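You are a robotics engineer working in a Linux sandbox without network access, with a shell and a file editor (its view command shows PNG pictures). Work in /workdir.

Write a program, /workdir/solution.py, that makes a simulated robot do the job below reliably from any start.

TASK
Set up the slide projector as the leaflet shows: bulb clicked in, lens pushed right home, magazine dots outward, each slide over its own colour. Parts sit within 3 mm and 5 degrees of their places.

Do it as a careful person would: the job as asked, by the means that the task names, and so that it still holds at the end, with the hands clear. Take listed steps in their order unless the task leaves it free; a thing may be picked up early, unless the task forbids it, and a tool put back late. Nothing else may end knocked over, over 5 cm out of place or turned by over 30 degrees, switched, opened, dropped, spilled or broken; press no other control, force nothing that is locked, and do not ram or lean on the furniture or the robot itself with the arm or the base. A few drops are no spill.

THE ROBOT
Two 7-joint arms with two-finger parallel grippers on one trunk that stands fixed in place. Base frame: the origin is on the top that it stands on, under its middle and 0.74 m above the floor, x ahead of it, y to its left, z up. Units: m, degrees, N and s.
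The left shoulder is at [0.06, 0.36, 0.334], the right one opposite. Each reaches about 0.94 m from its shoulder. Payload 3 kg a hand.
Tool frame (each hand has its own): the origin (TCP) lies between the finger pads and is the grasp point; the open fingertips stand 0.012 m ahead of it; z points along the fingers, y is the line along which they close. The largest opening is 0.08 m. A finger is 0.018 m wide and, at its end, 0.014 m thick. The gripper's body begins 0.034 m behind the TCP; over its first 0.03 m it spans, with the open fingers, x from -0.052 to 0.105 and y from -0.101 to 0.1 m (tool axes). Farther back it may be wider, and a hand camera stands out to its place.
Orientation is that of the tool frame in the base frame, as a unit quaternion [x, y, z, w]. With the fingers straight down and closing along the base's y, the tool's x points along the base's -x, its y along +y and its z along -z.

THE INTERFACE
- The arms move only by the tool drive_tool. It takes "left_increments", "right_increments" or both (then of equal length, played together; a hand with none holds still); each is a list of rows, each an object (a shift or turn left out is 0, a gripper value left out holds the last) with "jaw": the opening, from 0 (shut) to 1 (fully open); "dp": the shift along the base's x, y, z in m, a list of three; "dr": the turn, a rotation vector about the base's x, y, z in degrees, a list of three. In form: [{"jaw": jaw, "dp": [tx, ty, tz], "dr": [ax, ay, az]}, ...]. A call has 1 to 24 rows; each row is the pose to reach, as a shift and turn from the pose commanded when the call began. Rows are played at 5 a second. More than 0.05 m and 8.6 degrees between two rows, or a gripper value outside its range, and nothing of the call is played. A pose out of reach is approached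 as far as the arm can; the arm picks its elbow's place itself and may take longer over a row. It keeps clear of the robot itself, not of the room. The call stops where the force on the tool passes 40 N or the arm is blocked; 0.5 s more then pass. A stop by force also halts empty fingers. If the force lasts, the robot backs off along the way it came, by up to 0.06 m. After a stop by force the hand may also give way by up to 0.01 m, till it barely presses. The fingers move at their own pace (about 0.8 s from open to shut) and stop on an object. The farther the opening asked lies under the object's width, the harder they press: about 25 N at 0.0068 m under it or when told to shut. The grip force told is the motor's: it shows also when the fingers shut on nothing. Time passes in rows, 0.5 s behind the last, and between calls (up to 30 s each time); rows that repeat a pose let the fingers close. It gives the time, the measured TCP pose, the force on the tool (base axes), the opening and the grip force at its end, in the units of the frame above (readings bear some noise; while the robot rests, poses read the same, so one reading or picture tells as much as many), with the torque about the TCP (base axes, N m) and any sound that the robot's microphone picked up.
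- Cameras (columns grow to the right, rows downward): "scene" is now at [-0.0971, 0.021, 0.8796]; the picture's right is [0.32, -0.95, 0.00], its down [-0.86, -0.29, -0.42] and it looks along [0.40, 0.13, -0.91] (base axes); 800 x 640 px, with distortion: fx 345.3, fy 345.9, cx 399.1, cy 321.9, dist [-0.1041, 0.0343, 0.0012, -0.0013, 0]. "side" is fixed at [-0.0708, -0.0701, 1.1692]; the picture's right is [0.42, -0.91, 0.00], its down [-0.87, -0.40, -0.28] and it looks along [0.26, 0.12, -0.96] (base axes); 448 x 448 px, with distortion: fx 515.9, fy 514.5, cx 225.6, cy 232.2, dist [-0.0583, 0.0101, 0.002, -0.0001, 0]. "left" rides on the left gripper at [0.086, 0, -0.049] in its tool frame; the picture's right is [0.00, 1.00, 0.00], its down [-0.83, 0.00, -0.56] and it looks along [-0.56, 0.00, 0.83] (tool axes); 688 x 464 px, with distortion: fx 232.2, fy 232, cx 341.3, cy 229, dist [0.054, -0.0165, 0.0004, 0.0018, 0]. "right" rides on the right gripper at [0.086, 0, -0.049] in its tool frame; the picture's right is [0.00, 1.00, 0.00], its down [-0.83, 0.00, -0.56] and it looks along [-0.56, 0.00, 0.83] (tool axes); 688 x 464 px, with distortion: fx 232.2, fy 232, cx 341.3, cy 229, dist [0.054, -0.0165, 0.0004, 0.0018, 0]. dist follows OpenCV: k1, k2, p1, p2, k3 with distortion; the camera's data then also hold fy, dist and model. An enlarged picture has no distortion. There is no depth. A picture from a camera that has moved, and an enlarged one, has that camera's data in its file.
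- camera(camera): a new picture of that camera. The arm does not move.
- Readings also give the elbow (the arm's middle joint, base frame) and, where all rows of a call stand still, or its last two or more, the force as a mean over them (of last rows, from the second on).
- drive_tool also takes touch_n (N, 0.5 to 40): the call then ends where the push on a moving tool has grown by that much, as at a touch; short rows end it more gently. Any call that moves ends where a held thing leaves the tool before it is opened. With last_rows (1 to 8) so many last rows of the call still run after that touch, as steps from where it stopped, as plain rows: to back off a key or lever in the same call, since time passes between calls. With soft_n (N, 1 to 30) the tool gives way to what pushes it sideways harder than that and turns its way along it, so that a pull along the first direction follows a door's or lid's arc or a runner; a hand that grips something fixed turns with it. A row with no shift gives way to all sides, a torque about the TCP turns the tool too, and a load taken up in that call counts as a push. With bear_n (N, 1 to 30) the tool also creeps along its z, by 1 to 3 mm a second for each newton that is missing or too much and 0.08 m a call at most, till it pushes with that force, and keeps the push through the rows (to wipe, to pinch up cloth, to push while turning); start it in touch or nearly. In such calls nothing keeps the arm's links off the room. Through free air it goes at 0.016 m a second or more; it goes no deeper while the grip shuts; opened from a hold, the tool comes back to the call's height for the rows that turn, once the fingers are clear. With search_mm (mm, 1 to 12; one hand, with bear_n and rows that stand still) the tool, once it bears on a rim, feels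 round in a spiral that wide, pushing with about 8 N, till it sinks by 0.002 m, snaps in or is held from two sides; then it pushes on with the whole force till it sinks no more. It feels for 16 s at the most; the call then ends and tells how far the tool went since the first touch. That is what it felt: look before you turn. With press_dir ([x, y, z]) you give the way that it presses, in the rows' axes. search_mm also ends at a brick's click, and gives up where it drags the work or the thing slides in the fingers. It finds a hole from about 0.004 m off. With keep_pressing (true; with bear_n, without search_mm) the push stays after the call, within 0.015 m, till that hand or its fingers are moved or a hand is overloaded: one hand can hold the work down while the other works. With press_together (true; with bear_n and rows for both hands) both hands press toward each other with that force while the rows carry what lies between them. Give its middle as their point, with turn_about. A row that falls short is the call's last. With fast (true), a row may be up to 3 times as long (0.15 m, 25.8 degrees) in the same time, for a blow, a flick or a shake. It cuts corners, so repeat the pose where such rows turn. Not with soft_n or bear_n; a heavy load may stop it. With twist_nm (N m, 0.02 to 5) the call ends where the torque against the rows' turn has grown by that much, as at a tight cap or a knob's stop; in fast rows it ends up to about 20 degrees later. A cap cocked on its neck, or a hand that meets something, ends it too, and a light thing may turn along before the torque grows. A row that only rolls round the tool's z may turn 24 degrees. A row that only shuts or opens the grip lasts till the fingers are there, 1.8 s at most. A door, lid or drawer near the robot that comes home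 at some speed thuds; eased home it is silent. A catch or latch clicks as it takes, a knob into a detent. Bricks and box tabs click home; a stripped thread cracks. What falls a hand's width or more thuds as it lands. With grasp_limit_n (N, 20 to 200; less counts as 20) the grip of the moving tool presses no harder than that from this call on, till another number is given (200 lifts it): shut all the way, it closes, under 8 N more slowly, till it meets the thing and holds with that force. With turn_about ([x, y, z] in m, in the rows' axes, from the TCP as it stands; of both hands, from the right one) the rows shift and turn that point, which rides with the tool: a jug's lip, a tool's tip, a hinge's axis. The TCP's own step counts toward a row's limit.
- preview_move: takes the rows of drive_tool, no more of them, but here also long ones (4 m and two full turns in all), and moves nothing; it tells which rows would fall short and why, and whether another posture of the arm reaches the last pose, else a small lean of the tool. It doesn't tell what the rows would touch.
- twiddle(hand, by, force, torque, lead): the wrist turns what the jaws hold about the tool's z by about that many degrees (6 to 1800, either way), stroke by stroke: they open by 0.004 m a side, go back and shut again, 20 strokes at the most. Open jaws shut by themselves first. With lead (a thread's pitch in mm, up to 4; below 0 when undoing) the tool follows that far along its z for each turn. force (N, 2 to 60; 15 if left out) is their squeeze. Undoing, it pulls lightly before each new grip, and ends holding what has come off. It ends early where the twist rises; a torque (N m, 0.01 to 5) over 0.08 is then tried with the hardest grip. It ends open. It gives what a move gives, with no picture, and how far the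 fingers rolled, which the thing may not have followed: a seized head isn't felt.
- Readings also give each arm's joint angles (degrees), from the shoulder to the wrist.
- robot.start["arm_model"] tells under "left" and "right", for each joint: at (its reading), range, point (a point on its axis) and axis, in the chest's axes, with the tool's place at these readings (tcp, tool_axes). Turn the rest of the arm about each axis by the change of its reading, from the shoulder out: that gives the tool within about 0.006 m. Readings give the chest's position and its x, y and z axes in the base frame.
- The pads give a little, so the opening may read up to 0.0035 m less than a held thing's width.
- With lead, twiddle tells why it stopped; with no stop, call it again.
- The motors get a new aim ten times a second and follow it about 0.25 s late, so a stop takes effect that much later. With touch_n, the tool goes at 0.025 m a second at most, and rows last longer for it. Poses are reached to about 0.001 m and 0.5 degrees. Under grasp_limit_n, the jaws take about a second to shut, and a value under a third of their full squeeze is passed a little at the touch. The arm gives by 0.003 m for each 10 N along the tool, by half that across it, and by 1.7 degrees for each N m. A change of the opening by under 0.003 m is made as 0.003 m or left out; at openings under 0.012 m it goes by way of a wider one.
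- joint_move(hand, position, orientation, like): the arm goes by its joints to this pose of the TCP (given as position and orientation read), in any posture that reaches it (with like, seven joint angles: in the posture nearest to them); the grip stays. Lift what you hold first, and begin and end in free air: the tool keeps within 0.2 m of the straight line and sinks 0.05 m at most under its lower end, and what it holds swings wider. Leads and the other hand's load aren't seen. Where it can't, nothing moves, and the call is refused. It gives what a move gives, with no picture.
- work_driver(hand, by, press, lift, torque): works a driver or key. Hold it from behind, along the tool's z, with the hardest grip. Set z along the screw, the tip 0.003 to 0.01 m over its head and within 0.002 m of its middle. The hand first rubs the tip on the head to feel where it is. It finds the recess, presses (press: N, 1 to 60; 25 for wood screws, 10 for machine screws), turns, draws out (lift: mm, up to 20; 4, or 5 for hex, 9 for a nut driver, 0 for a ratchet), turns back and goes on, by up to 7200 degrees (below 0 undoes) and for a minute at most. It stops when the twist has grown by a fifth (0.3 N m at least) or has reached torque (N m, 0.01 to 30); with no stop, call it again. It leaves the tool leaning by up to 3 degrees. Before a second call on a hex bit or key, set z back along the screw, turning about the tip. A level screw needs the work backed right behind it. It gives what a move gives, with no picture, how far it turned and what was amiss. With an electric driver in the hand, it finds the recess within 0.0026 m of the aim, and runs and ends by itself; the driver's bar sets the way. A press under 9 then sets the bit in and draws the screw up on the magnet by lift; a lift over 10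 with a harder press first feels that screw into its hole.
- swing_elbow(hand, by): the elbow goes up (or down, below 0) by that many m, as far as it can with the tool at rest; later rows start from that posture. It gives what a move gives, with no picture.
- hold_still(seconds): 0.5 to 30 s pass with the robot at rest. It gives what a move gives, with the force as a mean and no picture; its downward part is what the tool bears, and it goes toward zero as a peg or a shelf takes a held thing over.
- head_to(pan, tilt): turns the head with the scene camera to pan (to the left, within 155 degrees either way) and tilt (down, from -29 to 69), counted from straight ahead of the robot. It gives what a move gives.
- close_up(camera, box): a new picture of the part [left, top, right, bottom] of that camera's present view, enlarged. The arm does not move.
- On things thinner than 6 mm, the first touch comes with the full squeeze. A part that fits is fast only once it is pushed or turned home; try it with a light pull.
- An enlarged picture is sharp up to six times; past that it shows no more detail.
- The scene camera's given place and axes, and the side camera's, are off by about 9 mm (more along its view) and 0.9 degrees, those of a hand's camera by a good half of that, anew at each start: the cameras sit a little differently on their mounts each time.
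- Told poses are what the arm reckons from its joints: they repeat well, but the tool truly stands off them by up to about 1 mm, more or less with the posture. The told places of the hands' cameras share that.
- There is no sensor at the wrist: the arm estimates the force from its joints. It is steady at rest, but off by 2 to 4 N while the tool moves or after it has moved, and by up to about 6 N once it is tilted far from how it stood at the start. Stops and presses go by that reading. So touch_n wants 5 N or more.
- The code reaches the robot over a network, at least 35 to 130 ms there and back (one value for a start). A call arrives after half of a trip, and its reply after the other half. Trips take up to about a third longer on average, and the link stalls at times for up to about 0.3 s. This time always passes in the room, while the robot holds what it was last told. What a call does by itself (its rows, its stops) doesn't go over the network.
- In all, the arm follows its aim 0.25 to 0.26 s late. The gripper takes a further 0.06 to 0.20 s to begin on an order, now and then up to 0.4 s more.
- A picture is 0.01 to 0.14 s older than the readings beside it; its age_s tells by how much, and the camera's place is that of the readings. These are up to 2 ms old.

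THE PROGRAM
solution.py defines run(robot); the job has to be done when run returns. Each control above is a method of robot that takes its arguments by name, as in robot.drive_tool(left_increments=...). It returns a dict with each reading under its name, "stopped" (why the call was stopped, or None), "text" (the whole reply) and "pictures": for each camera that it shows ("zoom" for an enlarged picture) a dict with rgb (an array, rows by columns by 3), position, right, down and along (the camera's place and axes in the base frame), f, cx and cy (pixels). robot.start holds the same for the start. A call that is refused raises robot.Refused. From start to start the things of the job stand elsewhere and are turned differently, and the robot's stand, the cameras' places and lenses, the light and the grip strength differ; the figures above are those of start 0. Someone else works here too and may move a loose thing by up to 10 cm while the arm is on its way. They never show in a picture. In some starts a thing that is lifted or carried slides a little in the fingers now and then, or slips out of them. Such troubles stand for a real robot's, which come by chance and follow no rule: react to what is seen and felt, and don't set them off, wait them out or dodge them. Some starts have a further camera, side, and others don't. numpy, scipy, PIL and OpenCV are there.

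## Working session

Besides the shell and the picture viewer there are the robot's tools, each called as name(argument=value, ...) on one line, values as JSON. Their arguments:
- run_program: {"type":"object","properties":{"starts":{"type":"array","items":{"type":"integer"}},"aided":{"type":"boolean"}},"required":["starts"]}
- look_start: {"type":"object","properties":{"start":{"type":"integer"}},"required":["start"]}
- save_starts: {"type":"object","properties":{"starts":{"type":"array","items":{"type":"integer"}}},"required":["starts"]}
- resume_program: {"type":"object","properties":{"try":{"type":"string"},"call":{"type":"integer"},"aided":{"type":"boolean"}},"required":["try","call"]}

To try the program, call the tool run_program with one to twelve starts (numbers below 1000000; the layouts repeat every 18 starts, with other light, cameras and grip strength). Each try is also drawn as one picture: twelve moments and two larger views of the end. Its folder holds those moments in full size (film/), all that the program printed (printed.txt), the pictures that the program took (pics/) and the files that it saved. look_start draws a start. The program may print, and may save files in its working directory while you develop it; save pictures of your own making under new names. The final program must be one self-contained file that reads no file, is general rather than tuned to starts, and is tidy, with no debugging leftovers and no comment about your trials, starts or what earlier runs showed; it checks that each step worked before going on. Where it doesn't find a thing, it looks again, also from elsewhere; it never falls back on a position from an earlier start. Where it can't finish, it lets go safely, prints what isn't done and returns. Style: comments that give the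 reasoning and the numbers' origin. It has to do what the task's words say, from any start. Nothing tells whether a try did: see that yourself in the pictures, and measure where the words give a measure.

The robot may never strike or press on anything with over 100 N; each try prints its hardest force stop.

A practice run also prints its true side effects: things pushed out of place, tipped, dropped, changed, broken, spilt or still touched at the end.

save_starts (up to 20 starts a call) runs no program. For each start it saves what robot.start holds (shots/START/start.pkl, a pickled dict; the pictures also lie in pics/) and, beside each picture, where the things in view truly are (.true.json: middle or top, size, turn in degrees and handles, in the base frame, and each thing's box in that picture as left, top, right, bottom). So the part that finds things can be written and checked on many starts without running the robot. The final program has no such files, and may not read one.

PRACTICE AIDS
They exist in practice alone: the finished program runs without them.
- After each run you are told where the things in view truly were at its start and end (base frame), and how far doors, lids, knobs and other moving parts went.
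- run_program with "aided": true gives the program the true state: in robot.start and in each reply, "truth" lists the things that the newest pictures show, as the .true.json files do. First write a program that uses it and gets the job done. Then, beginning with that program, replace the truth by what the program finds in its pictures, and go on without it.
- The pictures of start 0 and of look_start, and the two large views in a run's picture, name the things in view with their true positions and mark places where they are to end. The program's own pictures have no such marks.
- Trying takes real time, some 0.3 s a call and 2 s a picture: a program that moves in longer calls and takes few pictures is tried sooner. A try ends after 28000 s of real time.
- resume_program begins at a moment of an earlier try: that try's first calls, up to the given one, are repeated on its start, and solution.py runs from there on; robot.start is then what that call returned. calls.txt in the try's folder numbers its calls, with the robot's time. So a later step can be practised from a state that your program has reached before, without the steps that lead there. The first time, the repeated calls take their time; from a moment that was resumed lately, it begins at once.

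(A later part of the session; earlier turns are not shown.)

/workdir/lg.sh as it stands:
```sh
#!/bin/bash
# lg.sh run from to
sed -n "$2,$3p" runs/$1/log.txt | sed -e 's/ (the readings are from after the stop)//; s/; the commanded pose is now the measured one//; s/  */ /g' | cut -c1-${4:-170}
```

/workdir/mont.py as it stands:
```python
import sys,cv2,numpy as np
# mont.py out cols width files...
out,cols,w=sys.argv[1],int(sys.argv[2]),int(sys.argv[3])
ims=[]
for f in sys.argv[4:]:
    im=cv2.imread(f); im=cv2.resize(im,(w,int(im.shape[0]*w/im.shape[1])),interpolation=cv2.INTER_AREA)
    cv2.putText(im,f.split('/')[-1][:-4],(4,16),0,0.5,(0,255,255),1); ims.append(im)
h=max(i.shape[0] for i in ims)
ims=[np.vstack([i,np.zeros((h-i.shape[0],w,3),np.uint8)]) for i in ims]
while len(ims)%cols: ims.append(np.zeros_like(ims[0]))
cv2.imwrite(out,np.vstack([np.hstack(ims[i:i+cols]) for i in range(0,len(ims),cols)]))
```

run_program(starts=[2,0,4,5,6,7], aided=true)

```text
start 2: the program ran to its end; ended at 1356 s after 825 calls; force stops 0; side effects: none; picture: runs/028_start2/film.png
truly, at the start (base frame, m): slide projector middle [0.271, 0.219, 0.059], turned -100.0 degrees; condenser lens middle [0.188, 0.45, 0.03], turned -85.0 degrees; heat filter middle [0.193, 0.406, 0.03], turned -85.0 degrees; lamp house cover middle [0.405, 0.547, 0.048], turned 1.0 degrees; projection lens middle [0.458, 0.084, 0.023], turned 111.0 degrees; slide magazine middle [0.506, -0.188, 0.014], turned 43.0 degrees; red slide middle [0.167, -0.084, 0.029], turned -103.0 degrees; white slide middle [0.192, 0.021, 0.029], turned -103.0 degrees; blue slide middle [0.159, -0.119, 0.029], turned -103.0 degrees; yellow slide middle [0.184, -0.014, 0.029], turned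 -103.0 degrees; green slide middle [0.175, -0.049, 0.029], turned -103.0 degrees; leaflet middle [0.648, 0.183, 0.133], turned -90.0 degrees; lamp block middle [0.26, 0.545, 0.01], turned -90.0 degrees; lens cradle middle [0.425, -0.025, 0.008], turned -90.0 degrees; glass rack middle [0.191, 0.428, 0.01], turned -85.0 degrees
truly, at the end (base frame, m): slide projector middle [0.271, 0.219, 0.059], turned -100.0 degrees; condenser lens middle [0.322, 0.265, 0.084], turned -100.0 degrees; heat filter middle [0.316, 0.229, 0.084], turned -100.0 degrees; lamp house cover middle [0.321, 0.266, 0.098], turned -100.0 degrees; projection lens middle [0.299, 0.138, 0.083], turned -100.0 degrees; slide magazine middle [0.218, 0.229, 0.064], turned -100.0 degrees; red slide middle [0.225, 0.272, 0.079], turned -99.0 degrees; white slide middle [0.222, 0.251, 0.079], turned -100.0 degrees; blue slide middle [0.218, 0.228, 0.079], turned -99.0 degrees; yellow slide middle [0.214, 0.207, 0.079], turned -99.0 degrees; green slide middle [0.21, 0.185, 0.079], turned -99.0 degrees; lamp block middle [0.26, 0.545, 0.01], turned -90.0 degrees; glass rack middle [0.191, 0.428, 0.01], turned -84.0 degrees
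Setback: the right hand didn't get there: stopped in row 8 (right hand): the held thing left the tool; the commanded pose is now the measured one.
Setback: the magazine isn't where it was.
Setback: the magazine isn't where it was.
Setback: the magazine isn't where it was.
Setback: the magazine isn't where it was.
Setback: the magazine isn't where it was.
Setback: the magazine isn't where it was.
Setback: the magazine isn't where it was.
Setback: the magazine isn't where it was.
Setback: the magazine isn't where it was.
Setback: the magazine isn't where it was.
Setback: the magazine isn't where it was.
Setback: the magazine isn't where it was.
Not done: magazine.

start 0: the program ran to its end; ended at 935 s after 585 calls; force stops 0; side effects: none; picture: runs/028_start0/film.png
truly, at the start (base frame, m): slide projector middle [0.215, 0.152, 0.059], turned -6.0 degrees; condenser lens middle [0.21, 0.4, 0.03], turned -82.0 degrees; heat filter middle [0.216, 0.356, 0.03], turned -82.0 degrees; lamp house cover middle [0.343, 0.424, 0.048], turned -12.0 degrees; projection lens middle [0.347, -0.053, 0.028], turned -145.0 degrees; slide magazine middle [0.382, -0.212, 0.014], turned 105.0 degrees; red slide middle [0.189, -0.155, 0.029], turned -62.0 degrees; white slide middle [0.138, -0.06, 0.029], turned -62.0 degrees; blue slide middle [0.206, -0.187, 0.029], turned -62.0 degrees; yellow slide middle [0.155, -0.092, 0.029], turned -62.0 degrees; green slide middle [0.172, -0.124, 0.029], turned -62.0 degrees; projector bulb middle [0.315, 0.535, 0.014], turned 85.0 degrees; glass rack middle [0.213, 0.378, 0.01], turned -82.0 degrees; lamp block middle [0.21, 0.495, 0.01], turned -90.0 degrees
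truly, at the end (base frame, m): slide projector middle [0.215, 0.152, 0.059], turned -6.0 degrees; condenser lens middle [0.166, 0.2, 0.084], turned 174.0 degrees; heat filter middle [0.202, 0.196, 0.084], turned -6.0 degrees; lamp house cover middle [0.165, 0.201, 0.098], turned -6.0 degrees; projection lens middle [0.294, 0.186, 0.083], turned -6.0 degrees; slide magazine middle [0.209, 0.098, 0.064], turned -6.0 degrees; red slide middle [0.166, 0.102, 0.079], turned -6.0 degrees; white slide middle [0.187, 0.101, 0.079], turned -6.0 degrees; blue slide middle [0.209, 0.097, 0.079], turned -6.0 degrees; yellow slide middle [0.231, 0.096, 0.079], turned -6.0 degrees; green slide middle [0.253, 0.094, 0.079], turned -6.0 degrees; projector bulb middle [0.127, 0.204, 0.088], turned 164.0 degrees; lamp block middle [0.21, 0.495, 0.01], turned -90.0 degrees
Setback: the bulb doesn't show in its place.
Setback: the bulb isn't where it was.
The projector is set up.

start 4: the program ran to its end; ended at 739 s after 508 calls; force stops 0; side effects: none; picture: runs/028_start4/film.png
truly, at the start (base frame, m): slide projector middle [0.2, 0.019, 0.059], turned 10.0 degrees; condenser lens middle [0.218, 0.247, 0.03], turned -104.0 degrees; heat filter middle [0.207, 0.204, 0.03], turned -104.0 degrees; lamp house cover middle [0.321, 0.271, 0.048], turned -89.0 degrees; projection lens middle [0.333, -0.193, 0.03], turned -79.0 degrees; slide magazine middle [0.459, -0.253, 0.014], turned -12.0 degrees; red slide middle [0.241, -0.255, 0.029], turned -73.0 degrees; white slide middle [0.209, -0.152, 0.029], turned -73.0 degrees; blue slide middle [0.251, -0.289, 0.029], turned -73.0 degrees; yellow slide middle [0.22, -0.186, 0.029], turned -73.0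 degrees; green slide middle [0.23, -0.22, 0.029], turned -73.0 degrees; projector bulb middle [0.332, 0.445, 0.014], turned 127.0 degrees; leaflet middle [0.519, 0.062, 0.133], turned -90.0 degrees
truly, at the end (base frame, m): slide projector middle [0.2, 0.019, 0.059], turned 10.0 degrees; condenser lens middle [0.14, 0.05, 0.084], turned 10.0 degrees; heat filter middle [0.175, 0.058, 0.084], turned 10.0 degrees; lamp house cover middle [0.139, 0.051, 0.098], turned -170.0 degrees; projection lens middle [0.267, 0.073, 0.083], turned 10.0 degrees; slide magazine middle [0.21, -0.035, 0.064], turned 10.0 degrees; red slide middle [0.167, -0.043, 0.079], turned 10.0 degrees; white slide middle [0.188, -0.039, 0.079], turned 10.0 degrees; blue slide middle [0.21, -0.036, 0.079], turned 10.0 degrees; yellow slide middle [0.231, -0.031, 0.079], turned 10.0 degrees; green slide middle [0.253, -0.027, 0.079], turned 10.0 degrees; projector bulb middle [0.101, 0.044, 0.088], turned -53.0 degrees
Setback: the left arm would come too near the robot.
The projector is set up.

start 5: the program ran to its end; ended at 708 s after 485 calls; force stops 0; side effects: none; picture: runs/028_start5/film.png
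truly, at the start (base frame, m): slide projector middle [0.253, -0.03, 0.059], turned 4.0 degrees; condenser lens middle [0.205, 0.253, 0.03], turned -115.0 degrees; heat filter middle [0.186, 0.213, 0.03], turned -115.0 degrees; lamp house cover middle [0.393, 0.203, 0.048], turned -77.0 degrees; projection lens middle [0.518, -0.281, 0.023], turned 64.0 degrees; slide magazine middle [0.409, -0.422, 0.014], turned -63.0 degrees; red slide middle [0.268, -0.293, 0.029], turned -93.0 degrees; white slide middle [0.272, -0.186, 0.029], turned -93.0 degrees; blue slide middle [0.266, -0.329, 0.029], turned -93.0 degrees; yellow slide middle [0.271, -0.222, 0.029], turned -93.0 degrees; green slide middle [0.269, -0.257, 0.029], turned -93.0 degrees; projector bulb middle [0.39, 0.379, 0.014], turned 172.0 degrees; leaflet middle [0.627, 0.027, 0.133], turned -95.0 degrees; lens cradle middle [0.425, -0.225, 0.008], turned -90.0 degrees
truly, at the end (base frame, m): slide projector middle [0.253, -0.03, 0.059], turned 4.0 degrees; condenser lens middle [0.196, 0.008, 0.084], turned 4.0 degrees; heat filter middle [0.232, 0.011, 0.084], turned 4.0 degrees; lamp house cover middle [0.194, 0.009, 0.098], turned 4.0 degrees; projection lens middle [0.325, 0.018, 0.083], turned 4.0 degrees; slide magazine middle [0.257, -0.085, 0.064], turned 4.0 degrees; red slide middle [0.213, -0.088, 0.079], turned 4.0 degrees; white slide middle [0.235, -0.087, 0.079], turned 4.0 degrees; blue slide middle [0.257, -0.084, 0.079], turned 4.0 degrees; yellow slide middle [0.278, -0.083, 0.079], turned 4.0 degrees; green slide middle [0.301, -0.082, 0.079], turned 4.0 degrees; projector bulb middle [0.157, 0.006, 0.088], turned -60.0 degrees
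Setback: the white slide isn't right home.
Setback: the yellow slide isn't right home.
The projector is set up.

start 6: the program ran to its end; ended at 1671 s after 1096 calls; force stops 2, the hardest at 40 N; side effects: none; picture: runs/028_start6/film.png
truly, at the start (base frame, m): slide projector middle [0.309, -0.217, 0.059], turned -93.0 degrees; condenser lens middle [0.18, 0.016, 0.03], turned -108.0 degrees; heat filter middle [0.167, -0.026, 0.03], turned -108.0 degrees; lamp house cover middle [0.373, 0.08, 0.048], turned 81.0 degrees; projection lens middle [0.5, -0.444, 0.023], turned 91.0 degrees; slide magazine middle [0.448, -0.571, 0.014], turned 59.0 degrees; red slide middle [0.271, -0.519, 0.029], turned -85.0 degrees; white slide middle [0.261, -0.412, 0.029], turned -85.0 degrees; blue slide middle [0.275, -0.555, 0.029], turned -85.0 degrees; yellow slide middle [0.265, -0.448, 0.029], turned -85.0 degrees; green slide middle [0.268, -0.483, 0.029], turned -85.0 degrees; projector bulb middle [0.111, 0.185, 0.014], turned -165.0 degrees; leaflet middle [0.611, -0.172, 0.133], turned -88.0 degrees; lens cradle middle [0.425, -0.425, 0.008], turned -90.0 degrees; slide rack middle [0.268, -0.483, 0.009], turned -85.0 degrees
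truly, at the end (base frame, m): slide projector middle [0.309, -0.217, 0.059], turned -93.0 degrees; condenser lens middle [0.354, -0.164, 0.084], turned -93.0 degrees; heat filter middle [0.352, -0.201, 0.084], turned -93.0 degrees; lamp house cover middle [0.353, -0.164, 0.098], turned 87.0 degrees; projection lens middle [0.348, -0.294, 0.083], turned -93.0 degrees; slide magazine middle [0.256, -0.214, 0.064], turned -93.0 degrees; red slide middle [0.259, -0.169, 0.079], turned -93.0 degrees; white slide middle [0.258, -0.192, 0.079], turned -93.0 degrees; blue slide middle [0.257, -0.214, 0.079], turned -93.0 degrees; yellow slide middle [0.256, -0.236, 0.079], turned -93.0 degrees; green slide middle [0.254, -0.258, 0.079], turned 86.0 degrees; projector bulb middle [0.355, -0.126, 0.088], turned -155.0 degrees; slide rack middle [0.268, -0.483, 0.009], turned -85.0 degrees; lens cradle middle [0.425, -0.425, 0.008], turned -90.0 degrees
Setback: the bulb doesn't show in its place.
Setback: the white slide isn't right home.
Setback: the left arm didn't get there: stopped (left hand): the held thing left the tool; the commanded pose is now the measured one.
Setback: the blue slide isn't right home.
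Setback: the red slide seems to have slipped.
Setback: the red slide seems to have slipped.
Setback: the green slide seems to have slipped.
Setback: the right hand doesn't see the green slide.
Setback: the green slide has slipped out.
Setback: the white slide has slipped.
Setback: the white slide isn't where it was.
Setback: the fingers missed the white slide.
Setback: the green slide seems to have slipped.
Setback: the right arm didn't get there: stopped (left hand): the held thing left the tool; the commanded pose is now the measured one.
Setback: the green slide doesn't go in.
The projector is set up.

start 7: the program ran to its end; ended at 1204 s after 755 calls; force stops 0; side effects: projector blue is still touched; picture: runs/028_start7/film.png
truly, at the start (base frame, m): slide projector middle [0.233, 0.094, 0.059], turned -25.0 degrees; condenser lens middle [0.298, 0.364, 0.03], turned -112.0 degrees; heat filter middle [0.281, 0.323, 0.03], turned -112.0 degrees; lamp house cover middle [0.445, 0.424, 0.048], turned -27.0 degrees; projection lens middle [0.328, -0.139, 0.03], turned -113.0 degrees; slide magazine middle [0.326, -0.308, 0.014], turned -147.0 degrees; red slide middle [0.177, -0.232, 0.029], turned -77.0 degrees; white slide middle [0.152, -0.126, 0.029], turned -77.0 degrees; blue slide middle [0.185, -0.267, 0.029], turned -77.0 degrees; yellow slide middle [0.161, -0.161, 0.029], turned -77.0 degrees; green slide middle [0.169, -0.197, 0.029], turned -77.0 degrees; projector bulb middle [0.035, 0.508, 0.014], turned -17.0 degrees; leaflet middle [0.531, 0.091, 0.133], turned -96.0 degrees; glass rack middle [0.29, 0.344, 0.01], turned -112.0 degrees; lens cradle middle [0.326, -0.143, 0.008], turned -113.0 degrees
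truly, at the end (base frame, m): slide projector middle [0.233, 0.094, 0.059], turned -25.0 degrees; condenser lens middle [0.201, 0.155, 0.084], turned -24.0 degrees; heat filter middle [0.234, 0.14, 0.084], turned -25.0 degrees; lamp house cover middle [0.201, 0.155, 0.098], turned -25.0 degrees; projection lens middle [0.319, 0.101, 0.083], turned -24.0 degrees; slide magazine middle [0.211, 0.044, 0.064], turned -25.0 degrees; red slide middle [0.176, -0.231, 0.029], turned -77.0 degrees; white slide middle [0.191, 0.053, 0.079], turned -25.0 degrees; blue slide middle [0.377, 0.682, 0.305], turned 75.0 degrees; yellow slide middle [0.231, 0.035, 0.079], turned -25.0 degrees; green slide middle [0.251, 0.025, 0.079], turned -25.0 degrees
Setback: the blue slide seems to have slipped.
Setback: no hand gets a view.
Setback: no hand gets a view.
Setback: no hand gets a view.
Setback: no hand gets a view.
Setback: no hand gets a view.
Setback: no hand gets a view.
Setback: no hand gets a view.
Setback: no hand gets a view.
Setback: no hand gets a view.
Setback: the right hand doesn't see the blue slide.
Setback: no hand can put the blue slide in.
Setback: there is no room to set the blue slide down.
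Not done: red slide, blue slide.
```

```bash
cd /workdir; grep -n "Setback" runs/028_start2/log.txt | head -3; grep -n "Setback" runs/028_start7/log.txt | head -3;  grep -h "end True\|end False" runs/028*/log.txt | cut -c1-70 | awk '{printf "%s %s %s %s %s | ", $1,$3,$5,$6,$7} NR%4==0{print ""}'; echo; grep -h -A1 "  inspect .* slide" runs/028*/log.txt | grep refine | sed 's/  */ /g' | cut -c1-140
```

```text
106:Setback: the right hand didn't get there: stopped in row 8 (right hand): the held thing left the tool; the commanded pose is now the measured one.
222:Setback: the magazine isn't where it was.
244:Setback: the magazine isn't where it was.
168:Setback: the blue slide seems to have slipped.
175:Setback: no hand gets a view.
192:Setback: no hand gets a view.
f049_condenser True 0.6 max 0.33 | f055_heat_filter True -0.8 max 0.49 | f090_white_slide True -0.6 max 0.71 | f097_yellow_slide True -0.6 max 1.33 | 
f104_green_slide True -0.2 max 0.84 | f110_blue_slide True -0.6 max 0.85 | f116_red_slide True 0.6 max 1.40 | f018_condenser True -0.2 max 0.62 | 
f067_white_slide True 0.2 max 0.72 | f074_yellow_slide True -0.8 max 2.02 | f081_green_slide True -0.2 max 0.91 | f088_red_slide True -0.2 max 1.52 | 
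f094_blue_slide True -0.0 max 0.69 | f017_condenser True 0.6 max 0.38 | f062_red_slide True -0.8 max 0.95 | f068_blue_slide True -0.0 max 0.99 | 
f075_yellow_slide True -0.8 max 1.30 | f081_green_slide True -1.0 max 0.84 | f091_white_slide True 0.2 max 0.65 | f017_condenser True -0.0 max 0.41 | 
f063_red_slide True -0.6 max 1.09 | f070_white_slide True -0.2 max 0.45 | f077_blue_slide True -0.2 max 0.86 | f083_yellow_slide True -0.6 max 1.54 | 
f090_green_slide True -1.0 max 0.79 | f041_heat_filter True -0.2 max 0.47 | f081_white_slide True 0.4 max 0.72 | f093_blue_slide True 0.4 max 1.10 | 
f102_red_slide False 2.4 max 1.46 | f106_red_slide False -5.0 max 0.05 | f115_green_slide False 2.2 max 0.93 | f155_green_slide False 1.8 max 0.66 | 
f160_green_slide True 1.2 max 1.03 | f162_green_slide True 1.0 max 0.99 | f059_white_slide True 0.6 max 0.37 | f066_yellow_slide True -0.8 max 1.05 | 
f073_green_slide True -0.8 max 0.69 | f079_blue_slide False -5.0 max 0.02 | 
 f093_white_slide refine found 0.80 share 0.59 moved [2. 1.1 0.5] [-0.1 -2.3 0.1] vs truth [1.5 0. 0.7]
 f100_yellow_slide refine found 0.81 share 0.57 moved [ 0.9 0.9 -0.4] [-0.4 -3.4 0.1] vs truth [ 0.8 0.1 -0.2]
 f107_green_slide refine found 0.84 share 0.57 moved [1.2 0.6 0.1] [-0.2 -2.2 0.2] vs truth [ 1.3 -0.4 0.4]
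 f113_blue_slide refine found 0.80 share 0.53 moved [ 2.2 -0. 1.8] [ 1. -2.3 -1.2] vs truth [2.4 0.5 1.9]
 f119_red_slide refine found 0.88 share 0.53 moved [-1.1 -0.5 -1.5] [0.5 7.6 0.5] vs truth [-2.5 -0.5 -1. ]
 f070_white_slide refine found 0.99 share 1.00 moved [0.5 0.9 2.4] [-0.6 0.2 -0.2] vs truth [-0.2 1. 2.2]
 f077_yellow_slide refine found 0.93 share 0.66 moved [0.8 0. 0.6] [ 0.2 0.8 -0.2] vs truth [0.4 0.8 0.5]
 f084_green_slide refine found 0.83 share 0.60 moved [0.6 0.3 0.7] [ 0.5 -0.9 0.3] vs truth [0.2 0.9 0.7]
 f091_red_slide refine found 0.79 share 0.59 moved [0.3 0.4 0.3] [ 3.3 -0.7 0.3] vs truth [0.2 0.7 0. ]
 f097_blue_slide refine found 0.82 share 0.57 moved [1.8 0.5 1.6] [ 1.1 -1.7 1.4] vs truth [1.5 1. 1.2]
 f065_red_slide refine found 0.83 share 0.59 moved [-0.6 -0.6 0.6] [-0.6 2. -0.1] vs truth [-1.5 0.3 0.6]
 f071_blue_slide refine found 0.85 share 0.59 moved [-0.9 -1.1 0.4] [-0.5 1.7 0. ] vs truth [-1.4 0.3 0.3]
 f078_yellow_slide refine found 0.83 share 0.59 moved [-1.4 -0.9 0.8] [-1.1 1.9 -0.4] vs truth [-1.3 -0.7 0.7]
 f084_green_slide refine found 0.85 share 0.60 moved [-0.6 -0.8 0.3] [-1. 1.4 -0.2] vs truth [-1. -0.8 0.3]
 f094_white_slide refine found 0.84 share 0.60 moved [-1.6 0.5 2. ] [0.8 2.2 0.7] vs truth [-1.7 0.9 2.2]
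 f066_red_slide refine found 0.81 share 0.56 moved [1.3 0.4 0.1] [ 2.1 -2.5 -0.8] vs truth [1.2 1.3 0.1]
 f073_white_slide refine found 0.75 share 0.56 moved [3. 1.4 1.6] [ 1.8 -2.9 -1.3] vs truth [3.1 2.6 1.6]
 f074_white_slide refine found 0.78 share 0.60 moved [-2.2 -2.8 0. ] [-2.5 0.9 1.4] vs truth [ 0.9 -0.3 1.6]
 f080_blue_slide refine found 0.78 share 0.56 moved [1.8 2.3 1.4] [ 2.6 -2.8 -1.6] vs truth [1.8 1.9 1.2]
 f086_yellow_slide refine found 0.80 share 0.56 moved [2.4 2.3 1.9] [ 3.6 -3.3 -2.6] vs truth [3. 2.2 1.7]
 f087_yellow_slide refine found 0.79 share 0.63 moved [-2.8 -2.9 -1.5] [-3.2 1. 2.2] vs truth [ 0.2 -0.7 0.1]
 f093_green_slide refine found 0.79 share 0.56 moved [1.6 0.2 0.8] [ 2.3 -2.2 -1.2] vs truth [1.5 1.1 0.7]
 f084_white_slide refine found 0.86 share 0.62 moved [0.9 2.4 5.3] [ 0.2 -0.3 0.2] vs truth [1.3 2.4 5.8]
 f085_white_slide refine found 0.84 share 0.63 moved [-0. 0.3 0.6] [-0. 0.1 0. ] vs truth [1.3 2.7 6.4]
 f096_blue_slide refine found 0.94 share 1.00 moved [-0.5 0.1 8.8] [-0. -0.1 -0. ] vs truth [ 1.1 -0.1 9.1]
 f097_blue_slide refine found 0.92 share 0.63 moved [-0.3 -0.6 -6.8] [-0.8 -0.2 -0.5] vs truth [ 0.9 -0.7 2.3]
 f111_red_slide refine found 0.86 share 0.57 moved [ 0.3 1.1 -0.5] [ 1.7 -0.1 0.3] vs truth [-0.4 0. -0.1]
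 f118_white_slide refine found 0.88 share 1.00 moved [-1.2 -0.9 -0.1] [0.8 0.4 0.3] vs truth [ 0.2 -0.2 -0.6]
 f133_white_slide refine found 0.87 share 1.00 moved [-2. -0.9 2.1] [1.4 1.3 0.2] vs truth [-0.2 -0.4 -0.2]
 f135_white_slide refine found 0.87 share 1.00 moved [-0.3 -0.3 -0.1] [-0.3 0.2 0. ] vs truth [ 0.3 -0.4 -0.7]
 f144_white_slide refine found 0.83 share 0.53 moved [-0.7 1.4 0.9] [ 2.2 -0.1 -0.3] vs truth [0.7 1.4 1.2]
 f145_green_slide refine found 0.91 share 1.00 moved [-1.3 -2.3 2.3] [ 0.2 -0.4 0.2] vs truth [ 0.4 -0.9 -0.6]
 f168_green_slide refine found 0.91 share 0.61 moved [ 0.6 0.1 -0.2] [-0.3 -0.1 -1.1] vs truth [-0.1 0. 0.4]
 f062_white_slide refine found 0.82 share 0.56 moved [-1.2 0.4 0.3] [ 0.3 2. -0.4] vs truth [-1.6 0.2 0.7]
 f069_yellow_slide refine found 0.83 share 0.57 moved [-1.1 0.2 0.6] [ 0.2 2. -0.5] vs truth [-1.3 -0.2 1. ]
 f076_green_slide refine found 0.85 share 0.56 moved [-1.3 -1.2 0.2] [-0.2 1.4 -0.6] vs truth [-1.5 -0.7 0.6]
```

```bash
cd /workdir; ./lg.sh 028_start7 158 200 190; echo ....; ./lg.sh 028_start7 255 300 190; d=runs/028_start6; python3 mont.py v/a.png 4 480 runs/028_start7/f079*.jpg runs/028_start7/f078*.jpg runs/028_start7/o079.jpg $d/f102*.jpg $d/f106*.jpg $d/f115*.jpg $d/f155*.jpg $d/f160*.jpg
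```

```text
 f076_green_slide refine found 0.85 share 0.56 moved [-1.3 -1.2 0.2] [-0.2 1.4 -0.6] vs truth [-1.5 -0.7 0.6]
 plan_pick -> red slide 14.4 left grip w3 c0.0 visit 4.4 [ 72. 26. 7. 116. -5. 38. 95.]
 plan_pick -> blue slide 11.8 left grip w3 c2.0 visit 3.2 [ 68. 31. 10. 107. -8. 42. -85.]
== install blue slide t 509 real 407
 plan_pick -> blue slide 11.8 left grip w3 c2.0 visit 3.2 [ 68. 31. 10. 107. -8. 42. -85.]
 f077_blue_slide refine found 0.86 share 0.60 moved [ 0.9 0.5 -0.1] [ 0.1 0. -0. ] vs truth [0.1 0.3 0. ]
 grasp -> width 2.2
 put_in blue slide visit 6.3 [ 30. -23. 38. 166. 25. 35. -70.] t 534 real 419
 f078_magazine check_home found 0.80 share 0.77 moved [-0.1 -0.4 0. ] [-0. 0. 0.] vs truth [-0.2 -0.5 0.5]
 f079_blue_slide end False at -5.0 max 0.02 found 0.00 share 0.00 moved [ 0. -0. 0.] [0. 0. 0.] vs truth [-0.3 -1.1 -0.5]
Setback: the blue slide seems to have slipped.
 recover t 544 real 428
 survey t 545 real 429
 overview -> True
 survey -> leaflet [532 90 0]; projector [234 94 0] d1; red slide [ 176 -232 29] d1; lamp block [160 444 0]
== install blue slide t 552 real 441
 show_face blue slide t 552 real 441
Setback: no hand gets a view.
 recover t 560 real 446
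 survey t 561 real 447
 overview -> True
 survey -> leaflet [532 90 0]; projector [234 94 0] d1; red slide [ 176 -232 29] d1; lamp block [160 444 0]
== install blue slide t 566 real 456
 show_face blue slide t 566 real 456
 f080_blue_slide climb10 w0.495 found 0.93 share 0.53 moved [ 1.7 -1.7 -2. ] [-1.3 0.5 -0.2] vs truth [-1.7 -1. 1.1]
 hand_over blue slide grip w3 c2.0 visit 1.8 [ 45. -13. -12. 138. 46. 59. -76.] visit 2.5 [ 30. -15. -4. 129. 42. 71. -74.] t 580 real 469
 f081_blue_slide hand_over found 0.87 share 0.83 moved [ 1.2 -1.2 -2.2] [-0.5 0.8 -0.7] vs truth [-0.9 0.6 -1.3]
 grasp -> width 2.2
 show_face blue slide t 611 real 489
 f082_blue_slide climb10 w0.528 found 0.88 share 0.60 moved [-0.9 -1.9 -1.5] [-1. 0.5 -0.3] vs truth [ 0.5 -0.9 0.6]
 hand_over blue slide grip w3 c2.0 visit 1.9 [ 35. -24. 12. 155. -13. 11. 0.] visit 2.8 [ 96. -46. -60. 139. -5. 50. -87.] t 627 real 504
 f083_blue_slide hand_over found 0.87 share 0.73 moved [-0.7 0.8 -0.2] [ 0.2 -0.8 -0.9] vs truth [-1. 0.1 0.7]
 grasp -> width 2.2
 show_face blue slide t 655 real 521
Setback: no hand gets a view.
 recover t 663 real 528
 survey t 665 real 528
 overview -> True
 survey -> leaflet [532 90 0]; projector [234 94 0] d1; red slide [ 176 -232 29] d1; lamp block [160 444 0]
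== install blue slide t 671 real 538
 show_face blue slide t 671 real 538
Setback: no hand gets a view.
 recover t 679 real 543
....
 survey -> leaflet [532 90 0]; projector [234 94 0] d1; red slide [ 176 -232 29] d1; lamp block [160 444 0]
== install blue slide t 866 real 710
 show_face blue slide t 866 real 710
 f088_blue_slide climb10 w0.311 found 0.71 share 0.43 moved [-12.5 -1.5 -2.2] [-2. 0.3 0.3] vs truth [10.2 -6.3 2.6]
 hand_over blue slide grip w3 c2.0 visit 7.2 [ 19. -11. 5. 150. 109. 75. 88.] visit 4.1 [ 16. -16. -4. 159. 99. 81. -94.] t 884 real 722
 f089_blue_slide hand_over found 0.46 share 0.92 moved [-0.5 -0.1 0.4] [0.9 0.7 0.8] vs truth [-9.2 1.5 -8.4]
Setback: the right hand doesn't see the blue slide.
 recover t 905 real 733
 survey t 905 real 733
 overview -> True
 survey -> leaflet [532 90 0]; projector [234 94 0] d1; red slide [ 176 -232 29] d1; lamp block [160 444 0]
== install blue slide t 919 real 746
 show_face blue slide t 919 real 746
 f090_blue_slide climb10 w0.555 found 0.92 share 0.64 moved [14.3 -1.8 -0.4] [-0. -0.5 -0.5] vs truth [-2.9 -3. 2.8]
 hand_over blue slide grip w3 c2.0 visit 1.8 [ 43. -13. -11. 137. 46. 59. -76.] visit 2.5 [ 34. -15. -7. 128. 41. 71. -74.] t 935 real 757
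 f091_blue_slide hand_over found 0.84 share 0.87 moved [ 2.7 -0.6 -3.4] [ 0.4 1.6 -1. ] vs truth [-0.9 2.2 -0.2]
 grasp -> width 2.5
 show_face blue slide t 966 real 775
 f092_blue_slide climb10 w0.510 found 0.89 share 0.57 moved [ 2. -0.7 -2.4] [ 0. 1.2 -0.1] vs truth [ 0.4 -0.6 0.8]
 hand_over blue slide grip w3 c2.0 visit 1.8 [ 34. -24. 13. 154. -13. 11. 0.] visit 2.8 [ 20. -20. 5. 136. 45. 65. -126.] t 980 real 787
 f093_blue_slide hand_over found 0.87 share 0.74 moved [-0.8 0.5 0. ] [ 0.4 -0.1 -0.4] vs truth [-0.6 -0.6 1. ]
 grasp -> width 2.2
 show_face blue slide t 1008 real 803
 f094_blue_slide climb10 w0.493 found 0.93 share 0.53 moved [ 2. -2.1 -0.3] [-1.2 0. 0.2] vs truth [-1.5 -0.6 0.6]
 hand_over blue slide grip w3 c2.0 visit 1.8 [ 41. -13. -9. 137. 46. 59. -76.] visit 2.4 [ 27. -15. -1. 128. 43. 72. -74.] t 1024 real 817
 f095_blue_slide hand_over found 0.89 share 0.88 moved [ 1.7 -0.9 -1.6] [ 0.2 0.5 -1.2] vs truth [-0.1 -0.5 -1.2]
 grasp -> width 2.2
 show_face blue slide t 1053 real 831
 f096_blue_slide climb10 w0.535 found 0.89 share 0.62 moved [-0.6 -1.3 0. ] [-0.1 0.9 0.2] vs truth [ 0.3 -1.2 0.6]
 hand_over blue slide grip w3 c2.0 visit 1.9 [ 35. -24. 12. 155. -14. 11. 0.] visit 2.8 [ 18. -20. 7. 136. 46. 66. -126.] t 1068 real 842
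 f097_blue_slide hand_over found 0.88 share 0.76 moved [-1.3 0.8 -0. ] [ 0.4 -0.5 -0.3] vs truth [-0.7 -0.1 0.1]
 grasp -> width 2.2
 show_face blue slide t 1095 real 856
 f098_blue_slide climb10 w0.239 found 0.96 share 0.25 moved [ 1.2 -1.2 7.7] [-3.9 2. 0.3] vs truth [-1.1 0.6 -8.1]
 hand_over blue slide grip w3 c2.0 visit 7.1 [ 44. -13. -21. 152. 105. 70. 92.] visit 4.4 [ -1. -17. 13. 159. 100. 84. 93.] t 1114 real 869
 f099_blue_slide hand_over found 0.66 share 0.82 moved [ 1.2 0.4 -0.1] [1.4 0.6 1.8] vs truth [ 1.7 -8.3 1.4]
 grasp -> width 2.0
 show_face blue slide t 1145 real 885
 f100_blue_slide climb10 w0.538 found 0.90 share 0.64 moved [-3. -0.6 6.9] [0.6 2.9 0.2] vs truth [-0.2 -0.6 0.6]
 hand_over blue slide grip w3 c0.0 visit 7.3 [ -4. -14. 27. 155. 111. 80. 36.] visit 5.4 [ 49. -20. -36. 158. 94. 70. 35.] t 1162 real 898
 f101_blue_slide hand_over found 0.94 share 0.90 moved [1.4 0.5 0.5] [-0.6 -0.1 -0.8] vs truth [-0.4 -0.5 -0.2]
 grasp -> width 2.2
Setback: no hand can put the blue slide in.
 set_down blue slide t 1190 real 914
Setback: there is no room to set the blue slide down.
Not done: red slide, blue slide.
```

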